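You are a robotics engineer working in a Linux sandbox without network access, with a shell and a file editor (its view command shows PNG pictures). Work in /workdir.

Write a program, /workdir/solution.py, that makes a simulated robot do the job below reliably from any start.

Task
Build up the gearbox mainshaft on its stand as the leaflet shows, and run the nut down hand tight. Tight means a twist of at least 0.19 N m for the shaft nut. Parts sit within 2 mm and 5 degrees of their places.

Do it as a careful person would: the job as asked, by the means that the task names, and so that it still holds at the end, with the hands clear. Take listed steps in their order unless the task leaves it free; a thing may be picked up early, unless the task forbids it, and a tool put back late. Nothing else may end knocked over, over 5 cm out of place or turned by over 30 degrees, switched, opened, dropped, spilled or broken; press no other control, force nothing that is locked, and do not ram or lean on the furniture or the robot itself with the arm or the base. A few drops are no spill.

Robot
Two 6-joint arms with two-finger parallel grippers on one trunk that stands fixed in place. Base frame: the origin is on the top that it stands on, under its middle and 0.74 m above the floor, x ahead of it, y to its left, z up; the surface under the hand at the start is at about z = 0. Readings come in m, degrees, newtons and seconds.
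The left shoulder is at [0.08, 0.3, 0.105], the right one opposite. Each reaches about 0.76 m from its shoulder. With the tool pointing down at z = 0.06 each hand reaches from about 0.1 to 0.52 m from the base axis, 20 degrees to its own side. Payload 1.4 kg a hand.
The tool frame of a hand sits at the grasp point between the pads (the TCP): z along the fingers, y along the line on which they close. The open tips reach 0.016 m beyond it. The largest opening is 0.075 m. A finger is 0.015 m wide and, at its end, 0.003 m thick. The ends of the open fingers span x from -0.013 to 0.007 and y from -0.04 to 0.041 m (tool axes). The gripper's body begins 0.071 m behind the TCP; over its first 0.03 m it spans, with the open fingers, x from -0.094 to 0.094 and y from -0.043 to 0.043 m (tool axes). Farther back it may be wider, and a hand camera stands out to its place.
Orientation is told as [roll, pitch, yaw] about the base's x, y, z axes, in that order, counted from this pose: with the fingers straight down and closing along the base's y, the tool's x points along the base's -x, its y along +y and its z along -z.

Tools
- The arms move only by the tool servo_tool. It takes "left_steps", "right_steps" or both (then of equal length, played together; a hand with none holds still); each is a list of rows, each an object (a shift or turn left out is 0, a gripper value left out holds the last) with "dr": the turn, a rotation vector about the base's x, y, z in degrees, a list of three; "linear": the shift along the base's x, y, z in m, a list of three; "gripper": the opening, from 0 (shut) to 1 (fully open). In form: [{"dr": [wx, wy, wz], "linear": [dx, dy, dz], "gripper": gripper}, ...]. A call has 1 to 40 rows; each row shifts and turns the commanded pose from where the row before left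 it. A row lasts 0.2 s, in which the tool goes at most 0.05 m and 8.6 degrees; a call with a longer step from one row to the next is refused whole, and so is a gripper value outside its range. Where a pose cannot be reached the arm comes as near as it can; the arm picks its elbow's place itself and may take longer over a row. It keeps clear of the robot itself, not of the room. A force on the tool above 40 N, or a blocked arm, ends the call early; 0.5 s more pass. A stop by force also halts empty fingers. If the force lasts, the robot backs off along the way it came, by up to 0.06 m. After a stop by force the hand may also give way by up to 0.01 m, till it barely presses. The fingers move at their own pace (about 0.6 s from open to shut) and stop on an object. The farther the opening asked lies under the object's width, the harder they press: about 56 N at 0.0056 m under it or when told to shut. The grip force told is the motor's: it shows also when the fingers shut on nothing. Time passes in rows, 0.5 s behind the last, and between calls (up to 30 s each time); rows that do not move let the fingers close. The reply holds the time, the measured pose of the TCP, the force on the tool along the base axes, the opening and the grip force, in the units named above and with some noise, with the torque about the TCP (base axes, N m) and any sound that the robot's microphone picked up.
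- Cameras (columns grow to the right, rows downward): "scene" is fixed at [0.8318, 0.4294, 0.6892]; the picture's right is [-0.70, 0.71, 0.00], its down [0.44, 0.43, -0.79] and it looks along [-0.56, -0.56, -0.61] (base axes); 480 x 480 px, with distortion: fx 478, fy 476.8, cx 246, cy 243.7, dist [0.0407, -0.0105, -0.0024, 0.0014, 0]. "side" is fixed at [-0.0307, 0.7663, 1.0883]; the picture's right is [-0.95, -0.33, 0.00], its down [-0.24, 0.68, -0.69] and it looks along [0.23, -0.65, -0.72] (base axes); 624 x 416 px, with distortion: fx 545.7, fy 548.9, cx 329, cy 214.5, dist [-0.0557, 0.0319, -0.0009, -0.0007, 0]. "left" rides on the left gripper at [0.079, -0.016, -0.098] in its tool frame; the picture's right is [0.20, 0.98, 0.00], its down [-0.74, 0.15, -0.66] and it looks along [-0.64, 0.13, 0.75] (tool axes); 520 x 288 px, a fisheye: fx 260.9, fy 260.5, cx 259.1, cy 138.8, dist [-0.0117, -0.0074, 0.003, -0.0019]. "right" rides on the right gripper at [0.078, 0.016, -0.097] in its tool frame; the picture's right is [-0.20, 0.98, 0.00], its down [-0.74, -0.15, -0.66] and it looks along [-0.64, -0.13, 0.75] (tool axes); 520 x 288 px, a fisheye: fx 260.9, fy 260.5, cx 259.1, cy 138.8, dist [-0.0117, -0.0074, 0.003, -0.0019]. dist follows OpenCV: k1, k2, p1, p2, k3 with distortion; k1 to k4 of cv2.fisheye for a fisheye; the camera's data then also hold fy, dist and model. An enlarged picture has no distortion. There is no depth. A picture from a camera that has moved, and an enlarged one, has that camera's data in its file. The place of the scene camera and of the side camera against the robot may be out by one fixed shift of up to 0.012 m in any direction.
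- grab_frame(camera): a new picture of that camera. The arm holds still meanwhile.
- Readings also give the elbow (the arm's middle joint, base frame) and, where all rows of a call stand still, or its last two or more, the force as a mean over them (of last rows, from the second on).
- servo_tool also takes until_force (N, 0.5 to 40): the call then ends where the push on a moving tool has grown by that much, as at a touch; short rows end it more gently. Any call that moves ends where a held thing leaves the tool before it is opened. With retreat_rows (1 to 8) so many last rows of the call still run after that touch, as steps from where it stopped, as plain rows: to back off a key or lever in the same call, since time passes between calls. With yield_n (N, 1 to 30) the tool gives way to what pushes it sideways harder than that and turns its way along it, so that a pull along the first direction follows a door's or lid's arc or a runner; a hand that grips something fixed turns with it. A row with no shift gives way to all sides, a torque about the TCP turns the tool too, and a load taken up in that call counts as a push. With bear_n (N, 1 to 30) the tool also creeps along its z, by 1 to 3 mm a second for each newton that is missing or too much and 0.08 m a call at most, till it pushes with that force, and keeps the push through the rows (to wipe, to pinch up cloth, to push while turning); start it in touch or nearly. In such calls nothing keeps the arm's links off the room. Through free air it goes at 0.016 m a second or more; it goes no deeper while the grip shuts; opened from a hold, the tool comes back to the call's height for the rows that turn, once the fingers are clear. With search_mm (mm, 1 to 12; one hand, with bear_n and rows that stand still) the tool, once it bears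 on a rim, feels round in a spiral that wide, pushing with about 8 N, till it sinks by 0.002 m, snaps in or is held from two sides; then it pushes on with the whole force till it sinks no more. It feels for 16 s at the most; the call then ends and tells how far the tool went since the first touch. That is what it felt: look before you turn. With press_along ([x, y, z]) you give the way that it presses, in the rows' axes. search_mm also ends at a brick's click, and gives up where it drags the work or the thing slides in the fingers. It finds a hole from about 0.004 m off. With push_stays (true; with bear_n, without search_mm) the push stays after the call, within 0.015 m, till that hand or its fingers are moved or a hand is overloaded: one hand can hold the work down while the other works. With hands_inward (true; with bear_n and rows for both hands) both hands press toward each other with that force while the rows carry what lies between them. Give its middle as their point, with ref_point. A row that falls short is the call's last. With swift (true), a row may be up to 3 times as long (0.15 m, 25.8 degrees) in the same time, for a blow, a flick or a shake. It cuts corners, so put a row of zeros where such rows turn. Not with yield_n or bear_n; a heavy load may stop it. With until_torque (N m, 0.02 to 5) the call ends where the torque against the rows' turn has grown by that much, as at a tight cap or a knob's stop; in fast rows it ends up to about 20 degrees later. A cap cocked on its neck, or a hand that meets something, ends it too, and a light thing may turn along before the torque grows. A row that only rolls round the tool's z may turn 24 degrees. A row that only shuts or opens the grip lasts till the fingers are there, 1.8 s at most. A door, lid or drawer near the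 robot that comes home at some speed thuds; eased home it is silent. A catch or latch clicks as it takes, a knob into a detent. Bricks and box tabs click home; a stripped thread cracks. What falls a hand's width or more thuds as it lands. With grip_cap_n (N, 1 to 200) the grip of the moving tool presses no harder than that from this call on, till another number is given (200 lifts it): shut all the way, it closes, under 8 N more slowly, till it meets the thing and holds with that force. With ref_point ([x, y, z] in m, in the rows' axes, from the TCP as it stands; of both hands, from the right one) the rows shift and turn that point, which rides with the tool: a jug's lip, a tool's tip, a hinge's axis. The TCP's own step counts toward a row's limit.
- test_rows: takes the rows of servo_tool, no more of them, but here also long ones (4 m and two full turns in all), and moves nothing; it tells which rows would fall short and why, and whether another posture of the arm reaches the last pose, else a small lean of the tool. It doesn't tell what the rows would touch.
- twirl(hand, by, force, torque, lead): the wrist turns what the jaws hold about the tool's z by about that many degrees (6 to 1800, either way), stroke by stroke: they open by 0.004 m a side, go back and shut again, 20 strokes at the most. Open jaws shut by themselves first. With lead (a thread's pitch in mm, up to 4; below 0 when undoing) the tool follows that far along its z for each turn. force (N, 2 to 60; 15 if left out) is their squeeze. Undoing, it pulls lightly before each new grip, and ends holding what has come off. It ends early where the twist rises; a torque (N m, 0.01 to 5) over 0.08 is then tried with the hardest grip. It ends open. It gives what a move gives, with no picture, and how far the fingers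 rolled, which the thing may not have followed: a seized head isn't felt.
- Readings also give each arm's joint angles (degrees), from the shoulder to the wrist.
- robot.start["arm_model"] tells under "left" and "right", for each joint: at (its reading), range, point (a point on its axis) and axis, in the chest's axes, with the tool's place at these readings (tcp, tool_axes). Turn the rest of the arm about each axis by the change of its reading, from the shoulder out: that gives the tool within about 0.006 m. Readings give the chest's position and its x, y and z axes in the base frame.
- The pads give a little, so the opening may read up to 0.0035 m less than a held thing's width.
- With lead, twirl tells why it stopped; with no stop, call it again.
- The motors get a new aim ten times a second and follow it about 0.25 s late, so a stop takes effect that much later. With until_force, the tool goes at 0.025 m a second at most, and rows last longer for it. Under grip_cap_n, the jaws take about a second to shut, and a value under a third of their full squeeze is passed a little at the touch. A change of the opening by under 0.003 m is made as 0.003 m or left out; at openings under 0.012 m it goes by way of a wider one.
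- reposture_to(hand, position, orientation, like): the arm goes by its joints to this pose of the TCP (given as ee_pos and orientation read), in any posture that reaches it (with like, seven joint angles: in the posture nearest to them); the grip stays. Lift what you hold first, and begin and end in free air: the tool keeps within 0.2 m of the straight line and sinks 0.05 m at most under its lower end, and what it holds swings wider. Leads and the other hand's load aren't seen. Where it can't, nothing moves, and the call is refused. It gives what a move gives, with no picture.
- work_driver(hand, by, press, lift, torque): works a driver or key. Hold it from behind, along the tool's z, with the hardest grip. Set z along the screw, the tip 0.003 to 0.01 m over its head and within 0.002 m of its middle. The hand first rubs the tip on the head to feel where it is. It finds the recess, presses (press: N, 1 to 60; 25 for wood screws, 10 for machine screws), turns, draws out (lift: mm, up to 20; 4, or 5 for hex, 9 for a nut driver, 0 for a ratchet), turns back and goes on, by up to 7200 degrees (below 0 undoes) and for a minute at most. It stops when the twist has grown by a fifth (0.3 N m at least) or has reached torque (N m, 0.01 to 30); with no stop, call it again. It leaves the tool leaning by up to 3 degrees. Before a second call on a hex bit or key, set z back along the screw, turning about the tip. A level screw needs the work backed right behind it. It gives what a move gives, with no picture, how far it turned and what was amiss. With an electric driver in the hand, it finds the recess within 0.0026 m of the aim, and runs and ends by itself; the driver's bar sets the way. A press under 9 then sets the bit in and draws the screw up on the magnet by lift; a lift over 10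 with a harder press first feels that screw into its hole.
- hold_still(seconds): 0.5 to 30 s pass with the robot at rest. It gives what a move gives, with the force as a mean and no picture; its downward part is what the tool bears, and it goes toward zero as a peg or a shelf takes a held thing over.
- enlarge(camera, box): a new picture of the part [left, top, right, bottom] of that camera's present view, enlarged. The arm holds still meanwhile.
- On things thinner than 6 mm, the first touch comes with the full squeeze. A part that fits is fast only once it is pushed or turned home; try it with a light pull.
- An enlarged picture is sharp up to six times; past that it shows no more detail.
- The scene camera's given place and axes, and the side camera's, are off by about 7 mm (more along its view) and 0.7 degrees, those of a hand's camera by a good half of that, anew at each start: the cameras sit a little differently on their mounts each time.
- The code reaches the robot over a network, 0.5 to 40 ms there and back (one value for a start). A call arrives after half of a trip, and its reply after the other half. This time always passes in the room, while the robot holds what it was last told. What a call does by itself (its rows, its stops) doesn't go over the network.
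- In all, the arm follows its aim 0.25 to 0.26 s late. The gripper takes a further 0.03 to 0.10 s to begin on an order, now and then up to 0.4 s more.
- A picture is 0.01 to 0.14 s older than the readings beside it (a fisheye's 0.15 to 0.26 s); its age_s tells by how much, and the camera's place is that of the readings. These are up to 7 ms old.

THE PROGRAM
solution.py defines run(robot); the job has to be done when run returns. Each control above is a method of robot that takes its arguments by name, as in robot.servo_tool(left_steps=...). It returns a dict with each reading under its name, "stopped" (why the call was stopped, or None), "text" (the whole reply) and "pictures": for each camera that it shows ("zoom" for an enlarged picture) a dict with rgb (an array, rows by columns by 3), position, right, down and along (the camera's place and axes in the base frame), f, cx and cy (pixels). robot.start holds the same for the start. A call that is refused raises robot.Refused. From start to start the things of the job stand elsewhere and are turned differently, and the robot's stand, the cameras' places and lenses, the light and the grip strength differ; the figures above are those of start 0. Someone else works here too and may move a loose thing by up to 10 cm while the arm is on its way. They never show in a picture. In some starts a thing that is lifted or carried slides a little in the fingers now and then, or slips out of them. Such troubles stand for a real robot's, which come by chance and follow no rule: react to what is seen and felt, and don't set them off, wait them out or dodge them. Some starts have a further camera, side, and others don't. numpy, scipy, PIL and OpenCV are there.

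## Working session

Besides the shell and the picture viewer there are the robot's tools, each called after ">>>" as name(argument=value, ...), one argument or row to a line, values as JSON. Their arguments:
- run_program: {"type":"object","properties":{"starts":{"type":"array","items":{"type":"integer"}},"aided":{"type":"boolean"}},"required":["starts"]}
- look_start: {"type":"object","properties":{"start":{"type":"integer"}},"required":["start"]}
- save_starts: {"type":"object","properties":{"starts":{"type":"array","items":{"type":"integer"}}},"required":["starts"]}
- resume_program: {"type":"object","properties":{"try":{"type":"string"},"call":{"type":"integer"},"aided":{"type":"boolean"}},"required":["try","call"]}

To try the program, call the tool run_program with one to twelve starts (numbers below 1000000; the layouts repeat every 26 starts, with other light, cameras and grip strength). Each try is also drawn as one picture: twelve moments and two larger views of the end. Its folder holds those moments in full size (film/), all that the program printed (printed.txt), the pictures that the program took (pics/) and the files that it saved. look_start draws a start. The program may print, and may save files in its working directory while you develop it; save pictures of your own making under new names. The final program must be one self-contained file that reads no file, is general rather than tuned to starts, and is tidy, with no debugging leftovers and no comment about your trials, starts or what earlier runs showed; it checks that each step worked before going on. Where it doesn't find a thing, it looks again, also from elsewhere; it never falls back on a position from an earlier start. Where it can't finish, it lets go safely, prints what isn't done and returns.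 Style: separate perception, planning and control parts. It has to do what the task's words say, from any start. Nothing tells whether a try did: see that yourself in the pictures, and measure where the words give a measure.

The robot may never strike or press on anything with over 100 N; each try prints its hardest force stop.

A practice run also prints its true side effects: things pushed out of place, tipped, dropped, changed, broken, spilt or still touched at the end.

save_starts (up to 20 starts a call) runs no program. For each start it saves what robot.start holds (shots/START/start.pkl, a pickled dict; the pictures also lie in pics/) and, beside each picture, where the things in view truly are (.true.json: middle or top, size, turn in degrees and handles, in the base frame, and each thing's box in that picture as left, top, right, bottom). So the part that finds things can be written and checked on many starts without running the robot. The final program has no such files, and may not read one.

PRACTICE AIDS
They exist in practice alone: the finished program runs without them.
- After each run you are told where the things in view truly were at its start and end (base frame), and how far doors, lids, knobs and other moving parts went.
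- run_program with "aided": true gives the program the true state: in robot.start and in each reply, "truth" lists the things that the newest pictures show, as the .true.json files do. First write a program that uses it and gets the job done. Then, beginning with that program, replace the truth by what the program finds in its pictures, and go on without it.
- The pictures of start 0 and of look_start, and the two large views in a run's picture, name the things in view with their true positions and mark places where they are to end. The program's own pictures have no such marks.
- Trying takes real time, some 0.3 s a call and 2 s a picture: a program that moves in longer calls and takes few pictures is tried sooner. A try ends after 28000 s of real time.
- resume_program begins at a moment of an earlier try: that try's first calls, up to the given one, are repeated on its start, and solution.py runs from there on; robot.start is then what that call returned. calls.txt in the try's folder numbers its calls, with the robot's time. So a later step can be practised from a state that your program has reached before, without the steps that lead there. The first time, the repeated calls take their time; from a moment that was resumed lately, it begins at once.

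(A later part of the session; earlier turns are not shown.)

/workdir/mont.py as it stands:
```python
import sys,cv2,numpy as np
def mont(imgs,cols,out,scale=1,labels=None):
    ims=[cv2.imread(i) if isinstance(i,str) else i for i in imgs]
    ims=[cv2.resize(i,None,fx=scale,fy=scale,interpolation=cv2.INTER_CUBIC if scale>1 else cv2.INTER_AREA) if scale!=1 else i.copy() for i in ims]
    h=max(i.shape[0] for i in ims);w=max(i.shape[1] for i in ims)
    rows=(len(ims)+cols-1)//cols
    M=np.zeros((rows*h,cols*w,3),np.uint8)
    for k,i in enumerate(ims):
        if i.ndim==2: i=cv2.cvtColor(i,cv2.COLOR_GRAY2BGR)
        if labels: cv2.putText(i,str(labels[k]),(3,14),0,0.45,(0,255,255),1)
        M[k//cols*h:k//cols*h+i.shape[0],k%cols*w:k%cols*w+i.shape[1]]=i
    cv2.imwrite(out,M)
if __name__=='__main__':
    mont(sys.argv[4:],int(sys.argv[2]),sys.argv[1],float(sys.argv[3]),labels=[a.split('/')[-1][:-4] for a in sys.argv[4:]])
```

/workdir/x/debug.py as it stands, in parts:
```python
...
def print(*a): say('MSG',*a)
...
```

```bash
cd /workdir && awk '/=== large needle/{f=1} f' runs/024_start0/trace.txt | head -120 | cut -c1-210
```

```text
  182s #154 >mount =========== large needle bearing
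  182s #154 fetching [ 384.1 -301.3    0. ] right facing=-0.2 lean=30.0 cost=0.0 
  183s #155 grip 47.1 F[ 1.2  1.3 -0.8] T[0.01, -0.06, -0.03] w47.6
  186s #159 loose_part large needle bearing 0.43 [ 384.2 -303.6    0.3] off [ 0.1 -2.3  0.3] tilt 0.2
  188s #162 loose_part large needle bearing 0.38 [ 384.7 -303.6    0.4] off [0.5 0.  0.4] tilt 0.3
  189s #163 settle True n=1 [-0.4 -0.5 -0.6] mm [-0.  -0.   0.1] deg
  196s #171 settle True n=6 [ 0.2  0.1 -0.3] mm [ 0.2  0.4 -0. ] deg
  197s #172 grip 0.0 F[-0.5 -0.1  2. ] T[0.04, -0.02, 0.02] w30.6
  199s #175 held 0.37 [13.6 -0.2 29.9] lean 29.6 roll 0.2 yaw 0.6 change [ 1.2 -0.2 -0. ] 0.2 deg w30.6
  199s #175 >come_over_shaft right facing 22 swerve 0
  203s #178 held 0.39 [13.8 -0.2 29.6] lean 30.1 roll 0.3 yaw 4.0 change [ 0.2 -0.  -0.3] 0.5 deg w30.6
  203s #178 stand 0.69 n=123 surprise [-2.  -1.  -0.7] mm [ 0.  -0.3 -0. ] deg
  203s #178 sight [  4.3  -2.1 174.6] tilt [0.4 0.2] turn 0.0
  206s #181 settle True n=1 [-0.4 -0.3  0.6] mm [ 0.2 -0.1 -0.1] deg
  216s #191 lower to 105.0 short -0.1 off [-0.9 -0.4] F[1.  0.6 0.7] T[-0.05, 0.06, -0.04] w30.6
  216s #192 held 0.40 [13.7 -0.2 29.9] lean 29.7 roll 0.3 yaw 1.6 change [-0.1 -0.   0.3] 0.4 deg w30.6
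  216s #192 stand 0.67 n=363 surprise [ 0.5 -0.7 -0.4] mm [-0.   0.1 -0.1] deg
  216s #192 sight [ -2.6  -0.4 104.5] tilt [-0.7 -0.6] turn 0.0
  224s #202 settle True n=10 [-0.3 -0.  -1.4] mm [ 0.2 -0.3 -0.3] deg
  230s #208 lower to 56.6 short 19.5 off [-0.4  0.2] F[-3.4 -0.8 11.6] T[-0.09, 0.19, 0.01] w30.6
  231s #210 bear 4N [-0.8  0.4 -0.1] mm [ 0.6 -0.7  0. ] deg F[-4.4 -1.1  8.1] T[-0.01, -0.05, 0.0] w30.6
  233s #212 bear 8N [-1.1  0.3 -0.2] mm [ 0.5 -0.6  0. ] deg F[-1.5 -0.7 10.6] T[-0.01, 0.06, -0.01] w30.6
  234s #214 bear 12N [-1.6  0.1 -1.9] mm [ 0.4 -0.2  0. ] deg F[-0.9  0.4 15.9] T[-0.02, 0.07, 0.0] w30.6
  235s #216 bear 12N [-2.1 -0.1 -1.5] mm [ 0.4 -0.1  0. ] deg F[-1.1  1.5 14.5] T[-0.02, 0.05, 0.02] w30.6
  236s #218 bear 12N [-2.  -0.1 -0.6] mm [ 0.4 -0.1  0. ] deg F[-0.7  0.2 17.6] T[-0.05, 0.11, 0.01] w30.6
  238s #220 bear 16N [-3.  -0.3 -2.1] mm [0.2 0.3 0. ] deg F[-2.4 -1.1 19.9] T[0.03, 0.01, -0.01] w30.6
  239s #222 bear 16N [-4.4 -0.8 -2.2] mm [0.1 0.6 0.1] deg F[-0.8 -0.4 20.6] T[0.0, 0.02, -0.01] w30.6
  240s #224 bear 16N [-4.3 -0.8 -1.9] mm [0.2 0.6 0.1] deg F[-2.7 -0.5 20.4] T[0.01, 0.02, 0.02] w30.6
  241s #226 bear 16N [-4.3 -0.7 -1.9] mm [ 0.2  0.6 -0. ] deg F[-2.5  0.4 21.6] T[0.01, 0.01, -0.03] w30.6
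  242s #228 bear 16N [-4.6 -0.5 -2.3] mm [0.3 0.6 0. ] deg F[-1.3 -0.2 21.2] T[-0.03, 0.03, 0.01] w30.6
  244s #230 bear 16N [-4.8 -0.6 -2.6] mm [0.3 0.6 0. ] deg F[-1.8 -0.4 20.8] T[-0.02, 0.05, -0.02] w30.6
  245s #232 bear 16N [-4.9 -0.7 -0.3] mm [0.3 0.6 0. ] deg F[-3.4 -1.2 22.3] T[0.0, -0.02, 0.02] w30.6
  247s #234 bear 0N [-1.2  0.3  5.6] mm [ 0.6 -0.6 -0. ] deg F[-4.  -0.8  1.8] T[-0.01, -0.1, -0.03] w30.6
  247s #234 press to 58.6 short 5.4
  248s #235 grip 47.1 F[-1.6 -0.1 -0.4] T[-0.02, 0.03, -0.01] w46.7
  250s #238 stand 0.55 n=487 surprise [-0.5 -1.4 -0.6] mm [-0.1  0.2 -0.4] deg
  250s #238 see_fitted large needle bearing 0.48 dz 9.6 xy [-1.  -0.1] tilt 2.7 yaw -0.9
  253s #240 visit right True [ 254.9 -275.6  152.7]
  253s #241 stand 0.56 n=467 surprise [-2.1  1.3 -0.2] mm [0.2 0.3 0.6] deg
  253s #241 see_fitted large needle bearing 0.56 dz 10.0 xy [-0.8 -0.5] tilt 1.8 yaw -0.1
  257s #243 visit right True [ 214.6 -213.7  152.7]
  257s #244 stand 0.48 n=443 surprise [1.3 1.  3.2] mm [ 0.  -0.4 -0.2] deg
  257s #244 see_fitted large needle bearing 0.55 dz 8.8 xy [-0.1  0.2] tilt 1.6 yaw 0.0
  257s #244 MSG the large needle bearing is not seen on its seat; trying again
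  257s #244 >recover large needle bearing
  259s #245 grip 75.0 F[1.7 0.8 2.8] T[0.0, 0.09, 0.06] w74.7
  263s #247 visit right True [ 254.8 -275.6  152.7]
  263s #248 stand 0.59 n=494 surprise [4.  0.  1.6] mm [ 0.  -0.7 -0.1] deg
  263s #248 see_fitted large needle bearing 0.50 dz 10.1 xy [-1.  -0.6] tilt 1.7 yaw -0.1
  267s #250 visit right True [ 214.7 -213.7  152.7]
  267s #251 stand 0.50 n=476 surprise [0.9 0.8 2.2] mm [-0.  -0.2 -0.2] deg
  267s #251 see_fitted large needle bearing 0.53 dz 8.7 xy [0.1 0.2] tilt 1.9 yaw 0.2
  269s #252 grip 47.1 F[2.2 1.  2.8] T[-0.02, 0.05, 0.08] w46.7
  271s #255 stand 0.50 n=526 surprise [1.3 1.6 1.4] mm [-0.1 -0.5  0.4] deg
  271s #255 see_fitted large needle bearing 0.46 dz 9.5 xy [-1.  0.] tilt 2.5 yaw -0.8
  275s #257 settle True n=0 [-0.3  0.6 -0.4] mm [-0.2  0.1  0.2] deg
  276s #258 grip 0.0 F[-4.1 -2.2  0.2] T[0.06, -0.08, 0.03] w30.6
  276s #259 held 0.35 [16.3  0.2 29.6] lean 31.8 roll -0.9 yaw 22.5 change [3.2 0.2 0. ] 0.3 deg w30.6
  276s #259 stand 0.59 n=392 surprise [-0.8  0.1 -0.2] mm [ 0.1  0.1 -0. ] deg
  276s #259 sight [-0.8  0.1 64.5] tilt [1.9 0.1] turn 0.0
  278s #261 lower to 55.5 short 8.2 off [-0.9 -0.1] F[-2.3 -1.4 11.9] T[-0.02, 0.2, 0.04] w30.6
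  279s #263 bear 4N [-0.8 -0.3 -0.3] mm [0.4 0.2 0. ] deg F[-0.7 -1.5 10.7] T[0.06, 0.14, 0.03] w30.6
  281s #265 bear 8N [-0.9 -0.3 -0.1] mm [0.3 0.2 0. ] deg F[-1.  -0.8 15.2] T[0.08, 0.14, 0.06] w30.6
  282s #267 bear 12N [-1.9 -0.4 -2.1] mm [0.2 0.6 0.1] deg F[-1.4 -1.3 17.6] T[0.04, 0.07, 0.06] w30.6
  283s #269 bear 12N [-1.9 -0.4 -0.6] mm [0.2 0.6 0.1] deg F[-1.7 -1.4 18.2] T[-0.02, 0.1, 0.03] w30.6
  285s #271 bear 16N [-4.4 -1.2 -3.8] mm [0.1 1.1 0.1] deg F[-1.  -2.  21.3] T[0.01, 0.05, 0.05] w30.6
  287s #273 bear 0N [-0.5 -0.1  5.7] mm [ 0.5 -0.2  0.1] deg F[-1.5 -1.5  3.2] T[0.07, 0.02, 0.01] w30.6
  287s #273 press to 56.9 short 5.6
  287s #274 held 0.40 [16.8  0.1 29.1] lean 33.8 roll -0.5 yaw 20.2 change [ 0.6 -0.2 -0.5] 2.1 deg w30.6
  287s #274 stand 0.55 n=389 surprise [-1.1 -0.3 -1. ] mm [-0.1  0.3 -0.1] deg
  287s #274 sight [-0.4  0.  63.4] tilt [1.3 0.5] turn 0.0
  287s #274 >wriggle h 63.4
  308s #298 bear 0N [0.3 0.1 0.1] mm [0.5 0.3 0. ] deg F[ 0.9 -0.7 -0.5] T[0.1, 0.0, 0.03] w30.6
  308s #298 wriggle n=24 h 62.7
  309s #300 lower to 55.5 short 6.6 off [0.4 0.2] F[-2.1 -1.5 10.9] T[-0.01, 0.23, 0.03] w30.6
  311s #302 bear 4N [ 0.3  0.1 -0.1] mm [ 0.6  0.1 -0. ] deg F[-0.4 -0.8 11.2] T[-0.02, 0.17, 0.03] w30.6
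  312s #304 bear 8N [-0.2  0.2 -0.6] mm [0.6 0.2 0. ] deg F[-1.  -1.8 13.5] T[0.03, 0.13, 0.04] w30.6
  313s #306 bear 12N [-1.5 -0.1 -2.5] mm [0.5 0.4 0.1] deg F[ 0.1 -0.7 17.5] T[0.0, 0.11, 0.02] w30.6
  315s #308 bear 12N [-1.4  0.1 -0.7] mm [0.6 0.2 0.1] deg F[-1.7 -0.6 19.1] T[-0.03, 0.11, 0.02] w30.6
  316s #310 bear 16N [-3.8 -0.7 -2.8] mm [0.4 0.7 0.1] deg F[-2.2 -2.4 19.9] T[0.02, 0.07, 0.01] w30.6
  317s #312 bear 16N [-4.1 -0.7 -2.4] mm [0.4 0.7 0.1] deg F[-2.5 -1.8 21.1] T[-0.01, 0.05, 0.05] w30.6
  319s #314 bear 0N [0.4 0.4 6. ] mm [ 0.8 -0.7  0.1] deg F[-4.9 -3.5  2.7] T[0.16, -0.05, 0.05] w30.6
  319s #314 press to 55.2 short 3.9
  320s #315 grip 47.1 F[-1.1 -0.8  0.1] T[0.0, 0.02, 0.01] w46.7
  323s #318 stand 0.54 n=477 surprise [-0.4 -0.7 -1.1] mm [-0.2  0.3 -0. ] deg
  323s #318 see_fitted large needle bearing 0.48 dz 4.4 xy [-0.8 -0.2] tilt 1.3 yaw 0.8
  326s #320 visit right True [ 254.9 -275.5  152.7]
  326s #321 stand 0.55 n=457 surprise [-1.7  1.3 -0.3] mm [0.2 0.2 0.5] deg
  326s #321 see_fitted large needle bearing 0.61 dz 4.4 xy [-0.3 -0.4] tilt 0.7 yaw 0.5
  330s #323 visit right True [ 214.4 -213.6  152.7]
  330s #324 stand 0.47 n=459 surprise [0.7 0.4 2.3] mm [ 0.  -0.2 -0.2] deg
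  330s #324 see_fitted large needle bearing 0.57 dz 3.4 xy [0.4 0.1] tilt 0.6 yaw -0.1
  330s #324 MSG the large needle bearing is not seen on its seat; trying again
  330s #324 >recover large needle bearing
  331s #325 grip 75.0 F[0.5 0.9 2.2] T[-0.01, 0.06, 0.02] w74.5
  335s #327 visit right True [ 254.8 -275.4  152.7]
  335s #328 stand 0.57 n=482 surprise [4.1 0.2 2. ] mm [ 0.1 -1.  -0.1] deg
  335s #328 see_fitted large needle bearing 0.55 dz 4.4 xy [-0.3 -0.4] tilt 0.7 yaw 0.0
  339s #330 visit right True [ 214.5 -213.6  152.7]
  339s #331 stand 0.48 n=469 surprise [0.9 1.3 1.8] mm [ 0.2 -0.2 -0.2] deg
  339s #331 see_fitted large needle bearing 0.54 dz 3.6 xy [0.2 0.1] tilt 0.7 yaw 0.8
  341s #332 grip 47.1 F[1.  0.1 1.8] T[-0.01, 0.08, 0.07] w46.7
  343s #335 stand 0.51 n=503 surprise [1.6 0.6 1. ] mm [-0.  -0.3  0.2] deg
  343s #335 see_fitted large needle bearing 0.51 dz 4.0 xy [-0.3 -0. ] tilt 1.4 yaw -0.2
  351s #342 settle True n=5 [-0.3  0.1 -0.6] mm [-0.2  0.6  0.3] deg
  352s #343 grip 0.0 F[-1.5 -1.   0.9] T[0.03, -0.12, 0.02] w30.6
  352s #344 held 0.48 [14.4 -0.1 29.4] lean 29.5 roll -0.1 yaw 22.8 change [ 2.3 -0.1 -0.4] 0.9 deg w30.6
  352s #344 stand 0.56 n=369 surprise [-0.1 -0.2 -0.2] mm [0.  0.1 0. ] deg
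  352s #344 sight [-0.3 -0.  59.3] tilt [ 0.1 -0. ] turn 0.0
  354s #346 lower to 57.3 short 1.8 off [-0.5 -0.2] F[-1.9 -1.   6.6] T[-0.05, 0.08, -0.02] w30.6
  355s #348 bear 0N [-0.2 -0.3  0.2] mm [-0.1  0.  -0. ] deg F[ 0.  -0.6 -0.5] T[-0.01, 0.05, 0.0] w30.6
  355s #348 press to 59.3 short -0.1
  356s #349 grip 47.1 F[-0.3  0.2 -0.1] T[-0.03, 0.02, -0.02] w46.7
  359s #352 stand 0.57 n=452 surprise [-0.2 -1.  -0.9] mm [-0.1  0.1 -0.1] deg
  359s #352 see_fitted large needle bearing 0.50 dz 4.8 xy [-1.2 -0.3] tilt 1.1 yaw 2.2
  361s #354 visit right True [ 254.9 -275.4  152.7]
  361s #355 stand 0.55 n=469 surprise [-2.3  1.3 -0.4] mm [0.2 0.2 0.6] deg
  361s #355 see_fitted large needle bearing 0.60 dz 4.5 xy [-0.3 -0.5] tilt 0.7 yaw 0.1
  366s #357 visit right True [ 214.5 -213.5  152.7]
  366s #358 stand 0.49 n=451 surprise [0.5 0.5 1. ] mm [ 0.  -0.  -0.2] deg
```

```bash
cd /workdir && awk '/=== large gear/{f=1} /=== lower/{f=0} f' runs/024_start3/trace.txt | cut -c1-200; grep -n "mount" runs/024_start3/trace.txt
```

```text
  219s #212 >mount =========== large gear
  219s #212 fetching [437.5 340.4   0. ] left facing=6.1 lean=30.0 cost=1.0 
  225s #215 grip 75.0 F[0.7 0.4 0. ] T[-0.04, -0.01, -0.01] w75.0
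  228s #219 loose_part large gear 0.47 [434.1 340.4   0.6] off [-3.4 -0.   0.6] tilt 0.1
  230s #222 loose_part large gear 0.43 [434.6 341.1   0.4] off [0.5 0.7 0.4] tilt 0.1
  231s #223 settle True n=1 [-0.8  0.3 -0.1] mm [0.1 0.2 0.2] deg
  236s #228 settle True n=3 [ 0.8  0.2 -0.3] mm [ 0.  -0.1  0.1] deg
  237s #229 grip 0.0 F[-4.  -1.5  0.6] T[-0.1, 0.05, 0.01] w66.0
  239s #232 held 0.40 [ 8.8  0.1 17.8] lean 30.4 roll -0.0 yaw -18.0 change [ 2.2  0.1 -0.6] 0.3 deg w66.0
  239s #232 >come_over_shaft left facing -59 swerve 0
  245s #235 held 0.45 [ 8.8  0.2 17.8] lean 30.4 roll -0.1 yaw -6.0 change [-0.  0. -0.] 0.0 deg w66.0
  245s #235 stand 0.73 n=103 surprise [0.8 0.  1.5] mm [-0.  -0.1  0. ] deg
  245s #235 sight [  0.9   6.8 167.5] tilt [ 0.7 -1.7] turn 0.0
  249s #240 settle True n=3 [0.1 0.  0.1] mm [-0.2 -0.3  0.1] deg
  249s #241 held 0.44 [ 8.8  0.2 17.7] lean 30.4 roll -0.1 yaw -18.1 change [ 0.  0. -0.] 0.0 deg w66.0
  249s #241 stand 0.82 n=71 surprise [-0.8  0.   0.5] mm [-0.  -0.1  0. ] deg
  249s #241 sight [  1.2   0.1 163.6] tilt [-0.3  0.2] turn 0.0
  253s #246 settle True n=5 [ 0.3  0.5 -0.6] mm [-0.  -0.3 -0.2] deg
  265s #258 lower to 89.0 short -5.7 off [1.5 0.8] F[ 0.9 -4.3  1.5] T[0.09, 0.09, -0.02] w66.0
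  265s #259 held 0.45 [ 8.8  0.2 17.7] lean 30.3 roll -0.1 yaw -18.1 change [-0.  -0.  -0.1] 0.1 deg w66.0
  265s #259 stand 0.62 n=322 surprise [-1.2  2.2  0.3] mm [-0.1 -0.1  0. ] deg
  265s #259 sight [ 2.2 -1.4 83.5] tilt [ 0.1 -0.7] turn 0.0
  273s #269 settle True n=10 [-0.5 -0.3  0.1] mm [-0.4 -0.3  0. ] deg
  276s #273 lower to 70.2 short 0.1 off [-0.8  0.2] F[ 0.9  0.2 -1.7] T[0.05, 0.04, -0.02] w66.0
  277s #275 bear 0N [-0.4  0.4  0.2] mm [-0.5 -0.3  0. ] deg F[-2.2  2.8 -5.2] T[-0.05, -0.04, 0.02] w66.0
  277s #275 press to 72.2 short -1.7
  278s #276 grip 75.0 F[-0.1  1.5 -1.6] T[0.05, 0.04, -0.01] w75.0
  281s #279 stand 0.59 n=228 surprise [-0.2  1.6 -0.9] mm [-0.3  0.1  0.2] deg
  281s #279 see_fitted large gear 0.50 dz 1.1 xy [-0.5  0.9] tilt 0.0 yaw 7.6
25:   96s #83 >mount =========== thrust washer
50:  161s #143 >mount =========== large needle bearing
85:  219s #212 >mount =========== large gear
114:  281s #279 >mount =========== lower synchro ring
141:  338s #330 >mount =========== synchro hub
174:  402s #403 >mount =========== selector sleeve
245:  534s #538 >mount =========== upper synchro ring
272:  578s #584 >mount =========== small needle bearing
305:  626s #646 >mount =========== small gear
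332:  675s #698 >mount =========== spacer
354:  714s #744 >mount =========== ball bearing
381:  754s #792 >mount =========== shaft nut
```

```bash
cd /workdir && awk '/=== shaft nut/{f=1} f' runs/024_start3/trace.txt | grep -v "settle\|stand \|bear \|grip 51" | cut -c1-150 | sed 's/shaft nut//' | awk 'NR<50 || NR>125'
```

```text
  754s #792 >mount =========== 
  754s #792 fetching [364.4 218.4   0. ] left facing=0.5 lean=30.0 cost=3.0 
  762s #799 loose_part  0.65 [363.2 216.    2. ] off [-1.2 -2.4  2. ] tilt 0.1
  765s #802 loose_part  0.63 [363.3 216.2   1.2] off [0.1 0.2 1.2] tilt 0.2
  772s #809 grip 0.0 F[ 2.5 -2.   1.2] T[0.01, 0.08, 0.05] w29.0
  774s #812 held 0.42 [ 8.8  0.2 21.8] lean 29.7 roll -0.0 yaw 30.3 change [ 0.5  0.2 -0.3] 0.1 deg w29.0
  774s #812 >come_over_shaft left facing -32 swerve 27
  780s #815 held 0.50 [ 8.7  0.2 22. ] lean 29.6 roll -0.0 yaw 30.2 change [-0.1  0.   0.2] 0.2 deg w29.0
  780s #815 sight [  4.5  -3.2 174.8] tilt [0.4 0.8] turn 0.0
  786s #821 lower to 157.0 short 1.6 off [-0.  -0.5] F[ 2.7 -5.3  4.1] T[0.4, 0.14, 0.05] w29.0
  792s #827 stroke h 159.0 twist 0.02 facing -92 of -92
  798s #831 see_fitted  0.50 dz 5.2 xy [-1.6  0.8] tilt 0.3 yaw -1.4
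  803s #836 grip 0.0 F[-1.7  4.6 -0.7] T[-0.03, 0.1, 0.03] w29.3
  809s #842 stroke h 156.6 twist 0.02 facing -92 of -92
  815s #846 see_fitted  0.52 dz 4.8 xy [-1.9  0.6] tilt 0.3 yaw -2.1
  821s #853 grip 0.0 F[-2.2  2.   0.2] T[-0.01, -0.06, -0.08] w29.0
  826s #859 stroke h 156.2 twist 0.05 facing -92 of -92
  833s #863 see_fitted  0.51 dz 4.9 xy [-1.8  0.5] tilt 0.3 yaw -2.0
  842s #874 grip 0.0 F[ 4.  -6.4  3.2] T[0.45, 0.1, -0.02] w29.1
  848s #880 stroke h 156.3 twist 0.01 facing -92 of -92
  855s #884 see_fitted  0.51 dz 4.5 xy [-1.9  0.3] tilt 0.2 yaw -1.3
  858s #887 grip 0.0 F[0.7 1.8 0.2] T[-0.05, 0.09, -0.06] w29.3
  864s #893 stroke h 155.9 twist 0.03 facing -92 of -92
  870s #897 see_fitted  0.50 dz 3.8 xy [-1.8 -0.1] tilt 0.3 yaw -1.6
  873s #899 grip 0.0 F[0.2 1.8 1.5] T[-0.11, 0.12, -0.06] w29.1
  879s #905 stroke h 155.2 twist 0.05 facing -92 of -92
  885s #909 see_fitted  0.51 dz 4.0 xy [-1.8  1. ] tilt 0.3 yaw -2.4
  892s #916 grip 0.0 F[-1.   4.3  0.7] T[-0.13, 0.01, -0.08] w29.0
  898s #922 stroke h 155.4 twist 0.03 facing -92 of -92
  904s #926 see_fitted  0.51 dz 6.2 xy [ 0.3 -0.3] tilt 0.3 yaw -2.5
  904s #926 MSG the nut does not run down; trying again
  904s #926 >recover 
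  906s #927 grip 75.0 F[-2.4  4.9 -3.3] T[-0.09, 0.01, -0.07] w75.0
  908s #930 see_fitted  0.59 dz 6.2 xy [ 0.4 -0.4] tilt 0.3 yaw -2.9
  910s #932 visit left True [258.  -55.2 216.1]
  910s #933 see_fitted  0.57 dz 6.6 xy [ 0.1 -0.1] tilt 0.9 yaw -2.8
  913s #935 visit left True [309.8 -40.3 216.1]
  913s #936 see_fitted  0.58 dz 6.5 xy [ 0.  -0.4] tilt 0.8 yaw -4.1
  924s #942 see_fitted  0.64 dz 6.6 xy [ 0. -0.] tilt 1.0 yaw -2.8
  931s #947 grip 0.0 F[1.8 0.6 2. ] T[0.05, 0.1, 0.02] w29.0
  934s #951 stroke h 158.0 twist 0.03 facing 7 of 6
  940s #955 see_fitted  0.65 dz 6.1 xy [0.2 0.3] tilt 0.2 yaw -23.0
  945s #960 grip 0.0 F[1.7 3.1 2.6] T[-0.32, 0.08, 0.0] w29.0
  951s #966 stroke h 157.5 twist 0.00 facing 7 of 6
  957s #970 see_fitted  0.65 dz 5.8 xy [0.2 0.4] tilt 0.2 yaw -22.7
  962s #976 grip 0.0 F[-2.   0.1  1.5] T[-0.05, -0.1, -0.03] w29.1
  968s #982 stroke h 157.2 twist 0.00 facing 7 of 6
  975s #986 see_fitted  0.62 dz 5.6 xy [0.2 0.4] tilt 0.3 yaw -22.9
  979s #991 grip 0.0 F[ 0.3 -1.2  2.9] T[0.02, -0.06, 0.03] w29.0
```

```bash
cd /workdir && sed -n 174,245p runs/024_start3/trace.txt | cut -c1-170; tail -22 runs/024_start3/trace.txt | cut -c1-170
```

```text
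  402s #403 >mount =========== selector sleeve
  402s #403 fetching [485.5 208.    0. ] left facing=-12.2 lean=30.0 cost=1.6 
  408s #406 grip 75.0 F[0.9 0.6 1.2] T[0.03, 0.0, -0.02] w75.0
  412s #410 loose_part selector sleeve 0.47 [482.1 211.6  -0.2] off [-3.3  3.6 -0.2] tilt 0.1
  414s #413 loose_part selector sleeve 0.45 [482.2 211.2  -0.2] off [ 0.  -0.4 -0.2] tilt 0.2
  416s #415 settle True n=2 [-0.4  0.4 -0.9] mm [-0.1 -0.  -0.1] deg
  420s #420 settle True n=3 [0.4 0.4 0.5] mm [ 0.1  0.6 -0.1] deg
  422s #421 grip 0.0 F[-2.6  0.3  0. ] T[-0.01, -0.1, -0.03] w59.3
  424s #424 held 0.42 [ 7.4  0.1 19.5] lean 29.1 roll 0.1 yaw -29.9 change [ 0.6  0.1 -0.3] 0.1 deg w59.3
  424s #424 >come_over_shaft left facing -59 swerve 0
  430s #427 held 0.50 [ 7.5  0.1 19.4] lean 29.1 roll 0.0 yaw -29.8 change [ 0.   0.1 -0.1] 0.1 deg w59.3
  430s #427 stand 0.50 n=202 surprise [ 0.5 -0.1  1.6] mm [-0.1  0.1 -0. ] deg
  430s #427 sight [  2.6   2.7 170.6] tilt [ 0.1 -0.4] turn 9.3
  434s #431 settle True n=2 [-0.8  0.2  0.6] mm [ 0.  -0.1  0. ] deg
  434s #432 held 0.51 [ 7.5  0.1 19.4] lean 29.1 roll 0.1 yaw -29.9 change [ 0. -0. -0.] 0.1 deg w59.3
  434s #432 stand 0.23 n=180 surprise [0. 0. 0.] mm [0. 0. 0.] deg
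  434s #432 MSG the shaft is not seen from the hand; trying again
  434s #432 >recover selector sleeve
  441s #437 held 0.43 [ 7.4  0.1 19.5] lean 29.1 roll 0.1 yaw -29.8 change [-0.  -0.   0.1] 0.0 deg w59.3
  444s #440 settle True n=1 [-1.2  0.3  0.8] mm [0.1 0.2 0.2] deg
  447s #443 grip 75.0 F[1.  1.1 1. ] T[0.04, 0.1, 0.0] w75.0
  450s #446 loose_part selector sleeve 0.46 [480.6 211.9   0.3] off [-0.4  0.1  0.3] tilt 0.1
  450s #446 fetching [480.6 211.9   0. ] left facing=-11.8 lean=30.0 cost=1.5 
  451s #447 grip 75.0 F[ 2.4 -0.8 -1.1] T[-0.01, -0.05, 0.01] w75.0
  452s #451 loose_part selector sleeve 0.46 [481.2 211.6   0.5] off [ 0.6 -0.3  0.5] tilt 0.1
  454s #454 loose_part selector sleeve 0.45 [482.3 211.2  -0.1] off [ 1.1 -0.3 -0.1] tilt 0.3
  457s #458 settle True n=4 [ 0.9 -0.1 -0.5] mm [ 0.1 -0.1  0.1] deg
  465s #467 settle True n=7 [ 0.4 -0.1  0.5] mm [0.2 0.5 0. ] deg
  466s #468 grip 0.0 F[-3.2 -0.5  0.8] T[0.03, -0.07, 0.05] w59.3
  468s #471 held 0.43 [ 9.   0.  20.2] lean 29.5 roll 0.2 yaw -29.9 change [2.2 0.  0.5] 0.3 deg w59.3
  468s #471 >come_over_shaft left facing -59 swerve 0
  473s #474 held 0.49 [ 9.1  0.1 20.1] lean 29.5 roll 0.2 yaw -29.9 change [ 0.1  0.  -0.1] 0.0 deg w59.3
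  473s #474 stand 0.53 n=183 surprise [-1.1 -0.5  0.4] mm [-0. -0.  0.] deg
  473s #474 sight [  4.5   6.  169.6] tilt [ 0.4 -0.9] turn 8.8
  479s #481 settle True n=5 [-0.2  0.3 -1.1] mm [ 0.3 -0.1  0. ] deg
  479s #482 held 0.48 [ 9.1  0.  20.1] lean 29.5 roll 0.2 yaw -49.9 change [-0. -0.  0.] 0.1 deg w59.3
  479s #482 stand 0.54 n=154 surprise [-0.9  1.1 -0.2] mm [-0.1 -0.1  0. ] deg
  479s #482 sight [ -0.1  -1.2 162.3] tilt [ 0.  -0.3] turn -0.0
  484s #488 settle True n=6 [0.1 0.2 0.5] mm [ 0.1 -0.2  0. ] deg
  494s #498 lower to 105.0 short -3.8 off [-0.3 -0.1] F[ 3.5 -4.6  0.3] T[0.06, 0.03, 0.0] w59.3
  494s #499 held 0.53 [ 9.1  0.1 20. ] lean 29.5 roll 0.2 yaw -29.9 change [ 0.   0.  -0.1] 0.1 deg w59.3
  494s #499 stand 0.28 n=206 surprise [-0.  0.  0.] mm [ 0. -0.  0.] deg
  494s #499 MSG the shaft is not seen from the hand; trying again
  494s #499 >recover selector sleeve
  495s #500 grip 75.0 F[ 3.1 -2.9  0.4] T[0.05, 0.03, 0.01] w75.0
  497s #503 stand 0.49 n=197 surprise [-2.2 -0.1 -0. ] mm [0.2 0.2 0. ] deg
  497s #503 see_fitted selector sleeve 0.54 dz 13.1 xy [-0.   0.4] tilt 5.0 yaw 0.2
  499s #505 visit left True [238.2 -42.2 175.2]
  499s #506 stand 0.07 n=280 surprise [-0.  0.  0.] mm [-0.  0.  0.] deg
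  499s #506 see_fitted selector sleeve 0.26 dz 1.8 xy [0.8 0.2] tilt 3.5 yaw 12.8
  503s #508 visit left True [307.6 -17.  175.2]
  503s #509 stand 0.46 n=287 surprise [-2.7  0.6 -1. ] mm [ 0.   0.1 -0.3] deg
  503s #509 see_fitted selector sleeve 0.55 dz 13.2 xy [-0.   0.5] tilt 4.8 yaw 19.2
  510s #512 grip 75.0 F[-0.7 -0.3  0. ] T[-0.01, -0.02, -0.03] w74.6
  514s #515 stand 0.56 n=299 surprise [2.  1.4 1.6] mm [ 0.1 -0.1  0.1] deg
  514s #515 see_fitted selector sleeve 0.63 dz 13.0 xy [-0.1  0.1] tilt 5.5 yaw 19.8
  521s #520 settle True n=3 [-0.2  0.2 -0.2] mm [-0.3  0.2 -0. ] deg
  522s #521 grip 0.0 F[-2.  -0.6 -0.8] T[0.02, -0.07, -0.03] w60.1
  522s #522 held 0.60 [ 7.8  0.8 20. ] lean 20.8 roll -3.5 yaw 0.0 change [2.8 0.8 0.5] 0.5 deg w60.1
  522s #522 stand 0.49 n=189 surprise [-0.3 -0.4  0.6] mm [ 0.   0.1 -0. ] deg
  522s #522 sight [ 0.3  0.4 90.3] tilt [-0.9 -4.9] turn 0.1
  524s #524 lower to 78.0 short 7.4 off [0.3 1.4] F[ 0.3 -0.3  9.7] T[-0.18, 0.04, 0.02] w59.9
  526s #526 bear 4N [-0.2  0.7 -8.5] mm [ 1.6 -0.3  0.4] deg F[-2.  -3.2  1.2] T[0.1, -0.1, 0.01] w59.7
  527s #528 bear 4N [-0.3  0.8 -0.3] mm [ 1.3 -0.4  0.5] deg F[-2.3 -3.9  6.5] T[0.19, 0.1, 0.07] w59.7
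  528s #530 bear 8N [-0.3  0.7 -0.5] mm [ 1.2 -0.4  0.4] deg F[-2.3 -4.3 10.9] T[0.25, 0.14, 0.04] w59.7
  529s #532 bear 12N [-0.4  0.8 -0.3] mm [ 1.2 -0.4  0.4] deg F[-1.2 -4.  15.7] T[0.24, 0.17, 0.06] w59.7
  531s #534 bear 0N [-0.1  1.2  0.9] mm [ 1.2 -0.4  0.4] deg F[-2.6 -2.7  0.1] T[0.07, -0.07, 0.06] w59.7
  531s #534 press to 76.0 short 0.9
  532s #535 grip 75.0 F[-1.1 -1.7 -2.4] T[0.05, -0.04, 0.02] w74.7
  534s #538 stand 0.54 n=370 surprise [ 0.1 -0.7 -0.6] mm [-0.3 -0.   0.1] deg
  534s #538 see_fitted selector sleeve 0.65 dz 0.3 xy [-0.4 -0.1] tilt 0.2 yaw -0.3
  534s #538 >mount =========== upper synchro ring
 1348s #1340 settle True n=6 [0.  0.4 1.4] mm [-0.   0.1 -0.1] deg
 1350s #1341 grip 0.0 F[-0.9 -0.5  4.7] T[-0.02, 0.02, -0.03] w28.9
 1361s #1355 bear 0N [-0.7 -0.   0.9] mm [ 0.1  0.6 -0. ] deg F[ 0.5 -0.8  0.6] T[-0.05, 0.05, -0.02] w28.9
 1361s #1355 stroke h 152.0 twist 0.02 facing 8 of 6
 1362s #1356 grip 51.0 F[-0.5  0.4  0.5] T[-0.02, 0.08, 0.0] w51.0
 1367s #1359 stand 0.51 n=553 surprise [ 0.4 -0.2 -0. ] mm [0.1 0.2 0. ] deg
 1367s #1359 see_fitted shaft nut 0.66 dz 0.4 xy [0.2 0.3] tilt 0.2 yaw -22.3
 1371s #1364 settle True n=5 [ 0.1 -0.7 -0.2] mm [0.1 0.2 0.1] deg
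 1373s #1365 grip 0.0 F[-0.5 -0.8  2.7] T[-0.04, 0.05, -0.08] w29.0
 1384s #1381 bear 0N [-2.3  0.   0.1] mm [ 0.2  0.9 -0.1] deg F[1.3 0.1 1. ] T[0.05, 0.04, 0.0] w28.9
 1384s #1381 stroke h 151.8 twist 0.17 facing 7 of 6
 1386s #1382 grip 51.0 F[-0.2  1.3  1. ] T[-0.04, 0.04, -0.03] w51.0
 1391s #1385 stand 0.50 n=615 surprise [-0.2 -0.5 -0.3] mm [-0.1  0.1  0. ] deg
 1391s #1385 see_fitted shaft nut 0.66 dz 0.1 xy [0.3 0.4] tilt 0.2 yaw -22.9
 1395s #1390 settle True n=5 [0.8 0.2 0.9] mm [-0.   0.3  0.2] deg
 1396s #1391 grip 0.0 F[1.5 0.1 4.1] T[-0.1, 0.0, -0.12] w29.0
 1403s #1401 bear 0N [ 0.2  0.2 -0.2] mm [-0.5  0.2  0.2] deg F[1.  0.8 1.6] T[0.01, 0.06, 0.1] w29.1
 1403s #1401 stroke h 151.5 twist 0.97 facing 48 of 6
 1404s #1402 grip 51.0 F[-0.5  0.   1.3] T[-0.03, 0.01, 0.01] w51.1
 1409s #1405 stand 0.51 n=621 surprise [ 0.  -0.2  0. ] mm [ 0. -0.  0.] deg
 1409s #1405 see_fitted shaft nut 0.64 dz 0.1 xy [0.2 0.3] tilt 0.4 yaw 19.3
 1412s #1407 MSG The mainshaft is built up and its nut is tight.
```

```bash
cd /workdir && python3 mont.py v/a.png 3 0.8 runs/024_start3/o0427.jpg runs/024_start3/o0432.jpg runs/024_start3/o0499.jpg runs/024_start3/o0506.jpg runs/024_start3/o0503.jpg runs/024_start3/o0831.jpg; python3 -c "
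import cv2; print(cv2.imread('/workdir/v/a.png').shape)"; ls runs/024_start3/pics | head -5; ls runs/024_start3/pics | wc -l
```

```text
(832, 1248, 3)
000_left.json
000_left.png
000_right.json
000_right.png
000_scene.json
348
```

View /workdir/v/a.png

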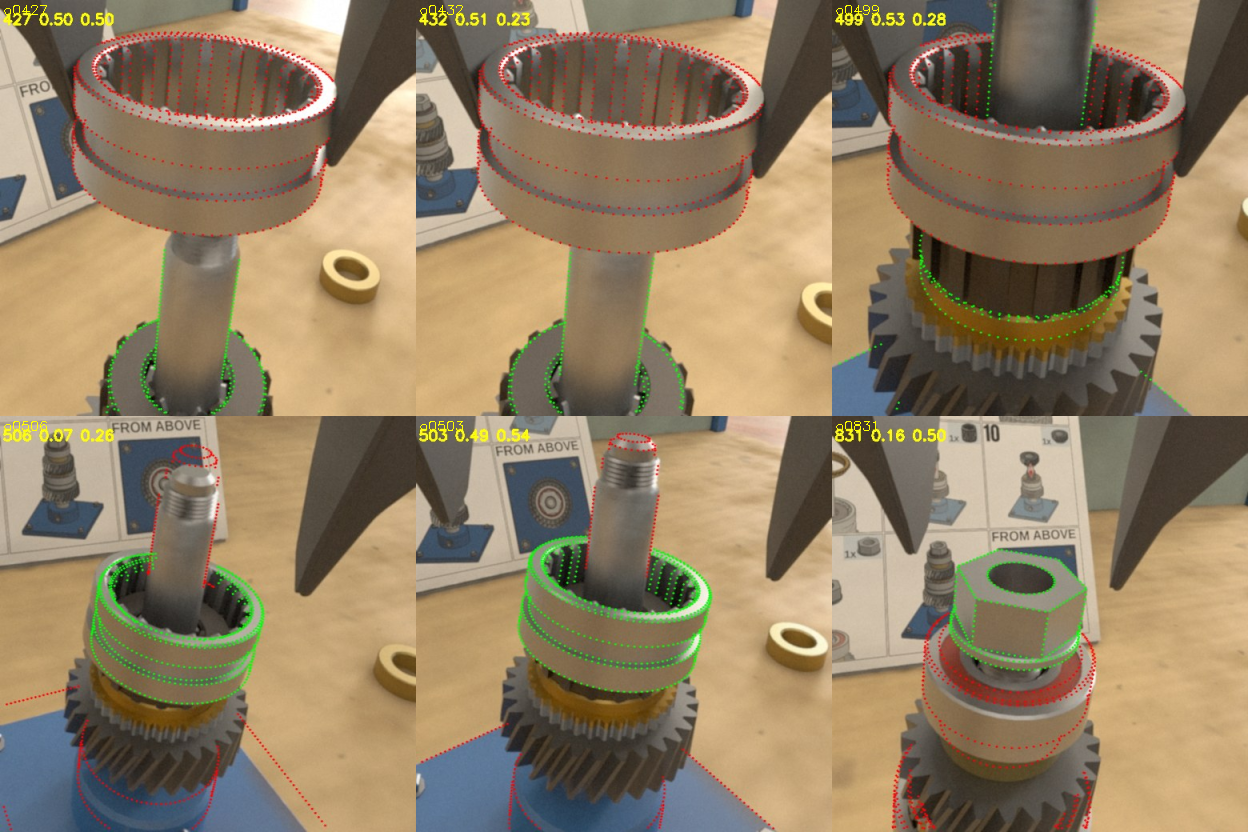

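```bash
cd /workdir && ls runs/024_start3/pics | grep png | sed -n '1,12p;60,64p'; sed -n 1,8p runs/024_start3/calls.txt | cut -c1-120; sed -n 432,434p runs/024_start3/calls.txt | cut -c1-120; du -sh runs; df -h /workdir | tail -1; cat src/f_find.py | head -60
```

```text
000_left.png
000_right.png
000_scene.png
000_side.png
001_left.png
002_right.png
003_zoom.png
009_left.png
010_zoom.png
016_right.png
019_left.png
020_zoom.png
1270_zoom.png
1289_zoom.png
130_zoom.png
1315_zoom.png
1343_zoom.png
1 0.1 s grab_frame
2 0.1 s grab_frame
3 0.1 s enlarge
4 0.3 s test_rows
5 2.6 s servo_tool
6 2.7 s test_rows
7 5.4 s servo_tool
8 5.4 s grab_frame
432 433.9 s enlarge
433 434.2 s test_rows
434 435.9 s servo_tool
1010M	runs
/dev/vda        252G  2.8G   79G   4% /
# ======================================================================================
# Perception: finding things whose places are unknown
# ======================================================================================
GOOD_MATCH = 0.3
BOARD_PITCH = 85 * MM


def covered(view, points, blockers=(), margin=3 * MM):
    """Which points (base frame) are outside the picture or behind the fingers or the blockers."""
    camera = view.camera()
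    local = camera.inv(points.reshape(-1, 3))
    hidden = ~view.inside(view.pixels(local)) | (local[:, 2] < 0.4 * np.linalg.norm(local, axis=1))
    for shape, place in view.blockers + [(shape, camera.inv @ pose) for shape, pose in blockers]:
        rest = np.flatnonzero(~hidden)
        hidden[rest] = shape.hides(place.inv(local[rest]), place.inv.p, margin)
    return hidden.reshape(points.shape[:-1])


def top_view(view, height, cell, blockers=(), reach=0.6):
    """The picture laid onto a level plane: the cells' colours, their places, and which of them are seen."""
    camera = view.camera()

    def grid(low, high, step):
        x, y = np.meshgrid(np.arange(low[0], high[0], step), np.arange(low[1], high[1], step), indexing="ij")
        return np.stack([x, y, np.full(x.shape, height)], -1)

    coarse = grid((-0.06, -0.75), (0.78, 0.75), 6 * MM)
    seen = ~covered(view, coarse, blockers) & (np.linalg.norm(coarse - camera.p, axis=-1) < reach)
    if not seen.any():
        return np.zeros((1, 1, 3), np.float32), coarse[:1, :1], seen[:1, :1]
    places = grid(coarse[seen].min(0), coarse[seen].max(0) + cell, cell)
    index = np.round((places - coarse[0, 0]) / (6 * MM)).astype(int)
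    seen = seen[index[..., 0].clip(0, seen.shape[0] - 1), index[..., 1].clip(0, seen.shape[1] - 1)]
    return cv2.remap(view.rgb, view.project(places).astype(np.float32), None, cv2.INTER_LINEAR).astype(np.float32), places, seen


def peaks(scores, apart, least):
    """The cells that are highest within so many cells, best first."""
    found = np.argwhere((scores >= cv2.dilate(scores, np.ones((2 * apart + 1,) * 2, np.uint8))) & (scores > least))
    return [tuple(cell) for cell in found[np.argsort(-scores[tuple(found.T)])]]


def round_spots(view, blockers, reach, height=0.018, cell=1.5 * MM):
    """Where the picture shows level circles round one middle, as a part's top does; the places are at this height."""
    colours, places, seen = top_view(view, height, cell, blockers, reach)
    r, g, b = cv2.split(cv2.GaussianBlur(np.log(colours + 12), (0, 0), 0.9))
    dx, dy = (cv2.Scharr(cv2.merge([(r + g + b) / 3, r - b, r + b - 2 * g]), -1, *order, scale=1 / 32) for order in ((1, 0), (0, 1)))
    scale = seen / ((dx * dx + dy * dy).sum(2) + 0.025 ** 2)
    field = [((dx * dx - dy * dy).sum(2) * scale).astype(np.float32), (2 * (dx * dy).sum(2) * scale).astype(np.float32)]
    y, x = np.mgrid[-26:27, -26:27] * cell
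    radii, rings = np.arange(9, 36, 1.5) * MM, []
    for radius in radii:
        ring = np.exp(-0.5 * ((np.hypot(x, y) - radius) / (0.6 * cell)) ** 2)
        kernels = [(wave(2 * np.arctan2(y, x)) * ring / ring.sum()).astype(np.float32) for wave in (np.cos, np.sin)]
        rings.append(sum(cv2.filter2D(f, -1, kernel, borderType=cv2.BORDER_CONSTANT) for f, kernel in zip(field, kernels)))
    scores = np.max([rings[k] + np.max(rings[k + 2:k + 13], 0) for k in range(13)], 0) / 2
    return [places[cell] for cell in peaks(scores, 22, 0.55)]


def blue_spots(view, cell=5 * MM):
```

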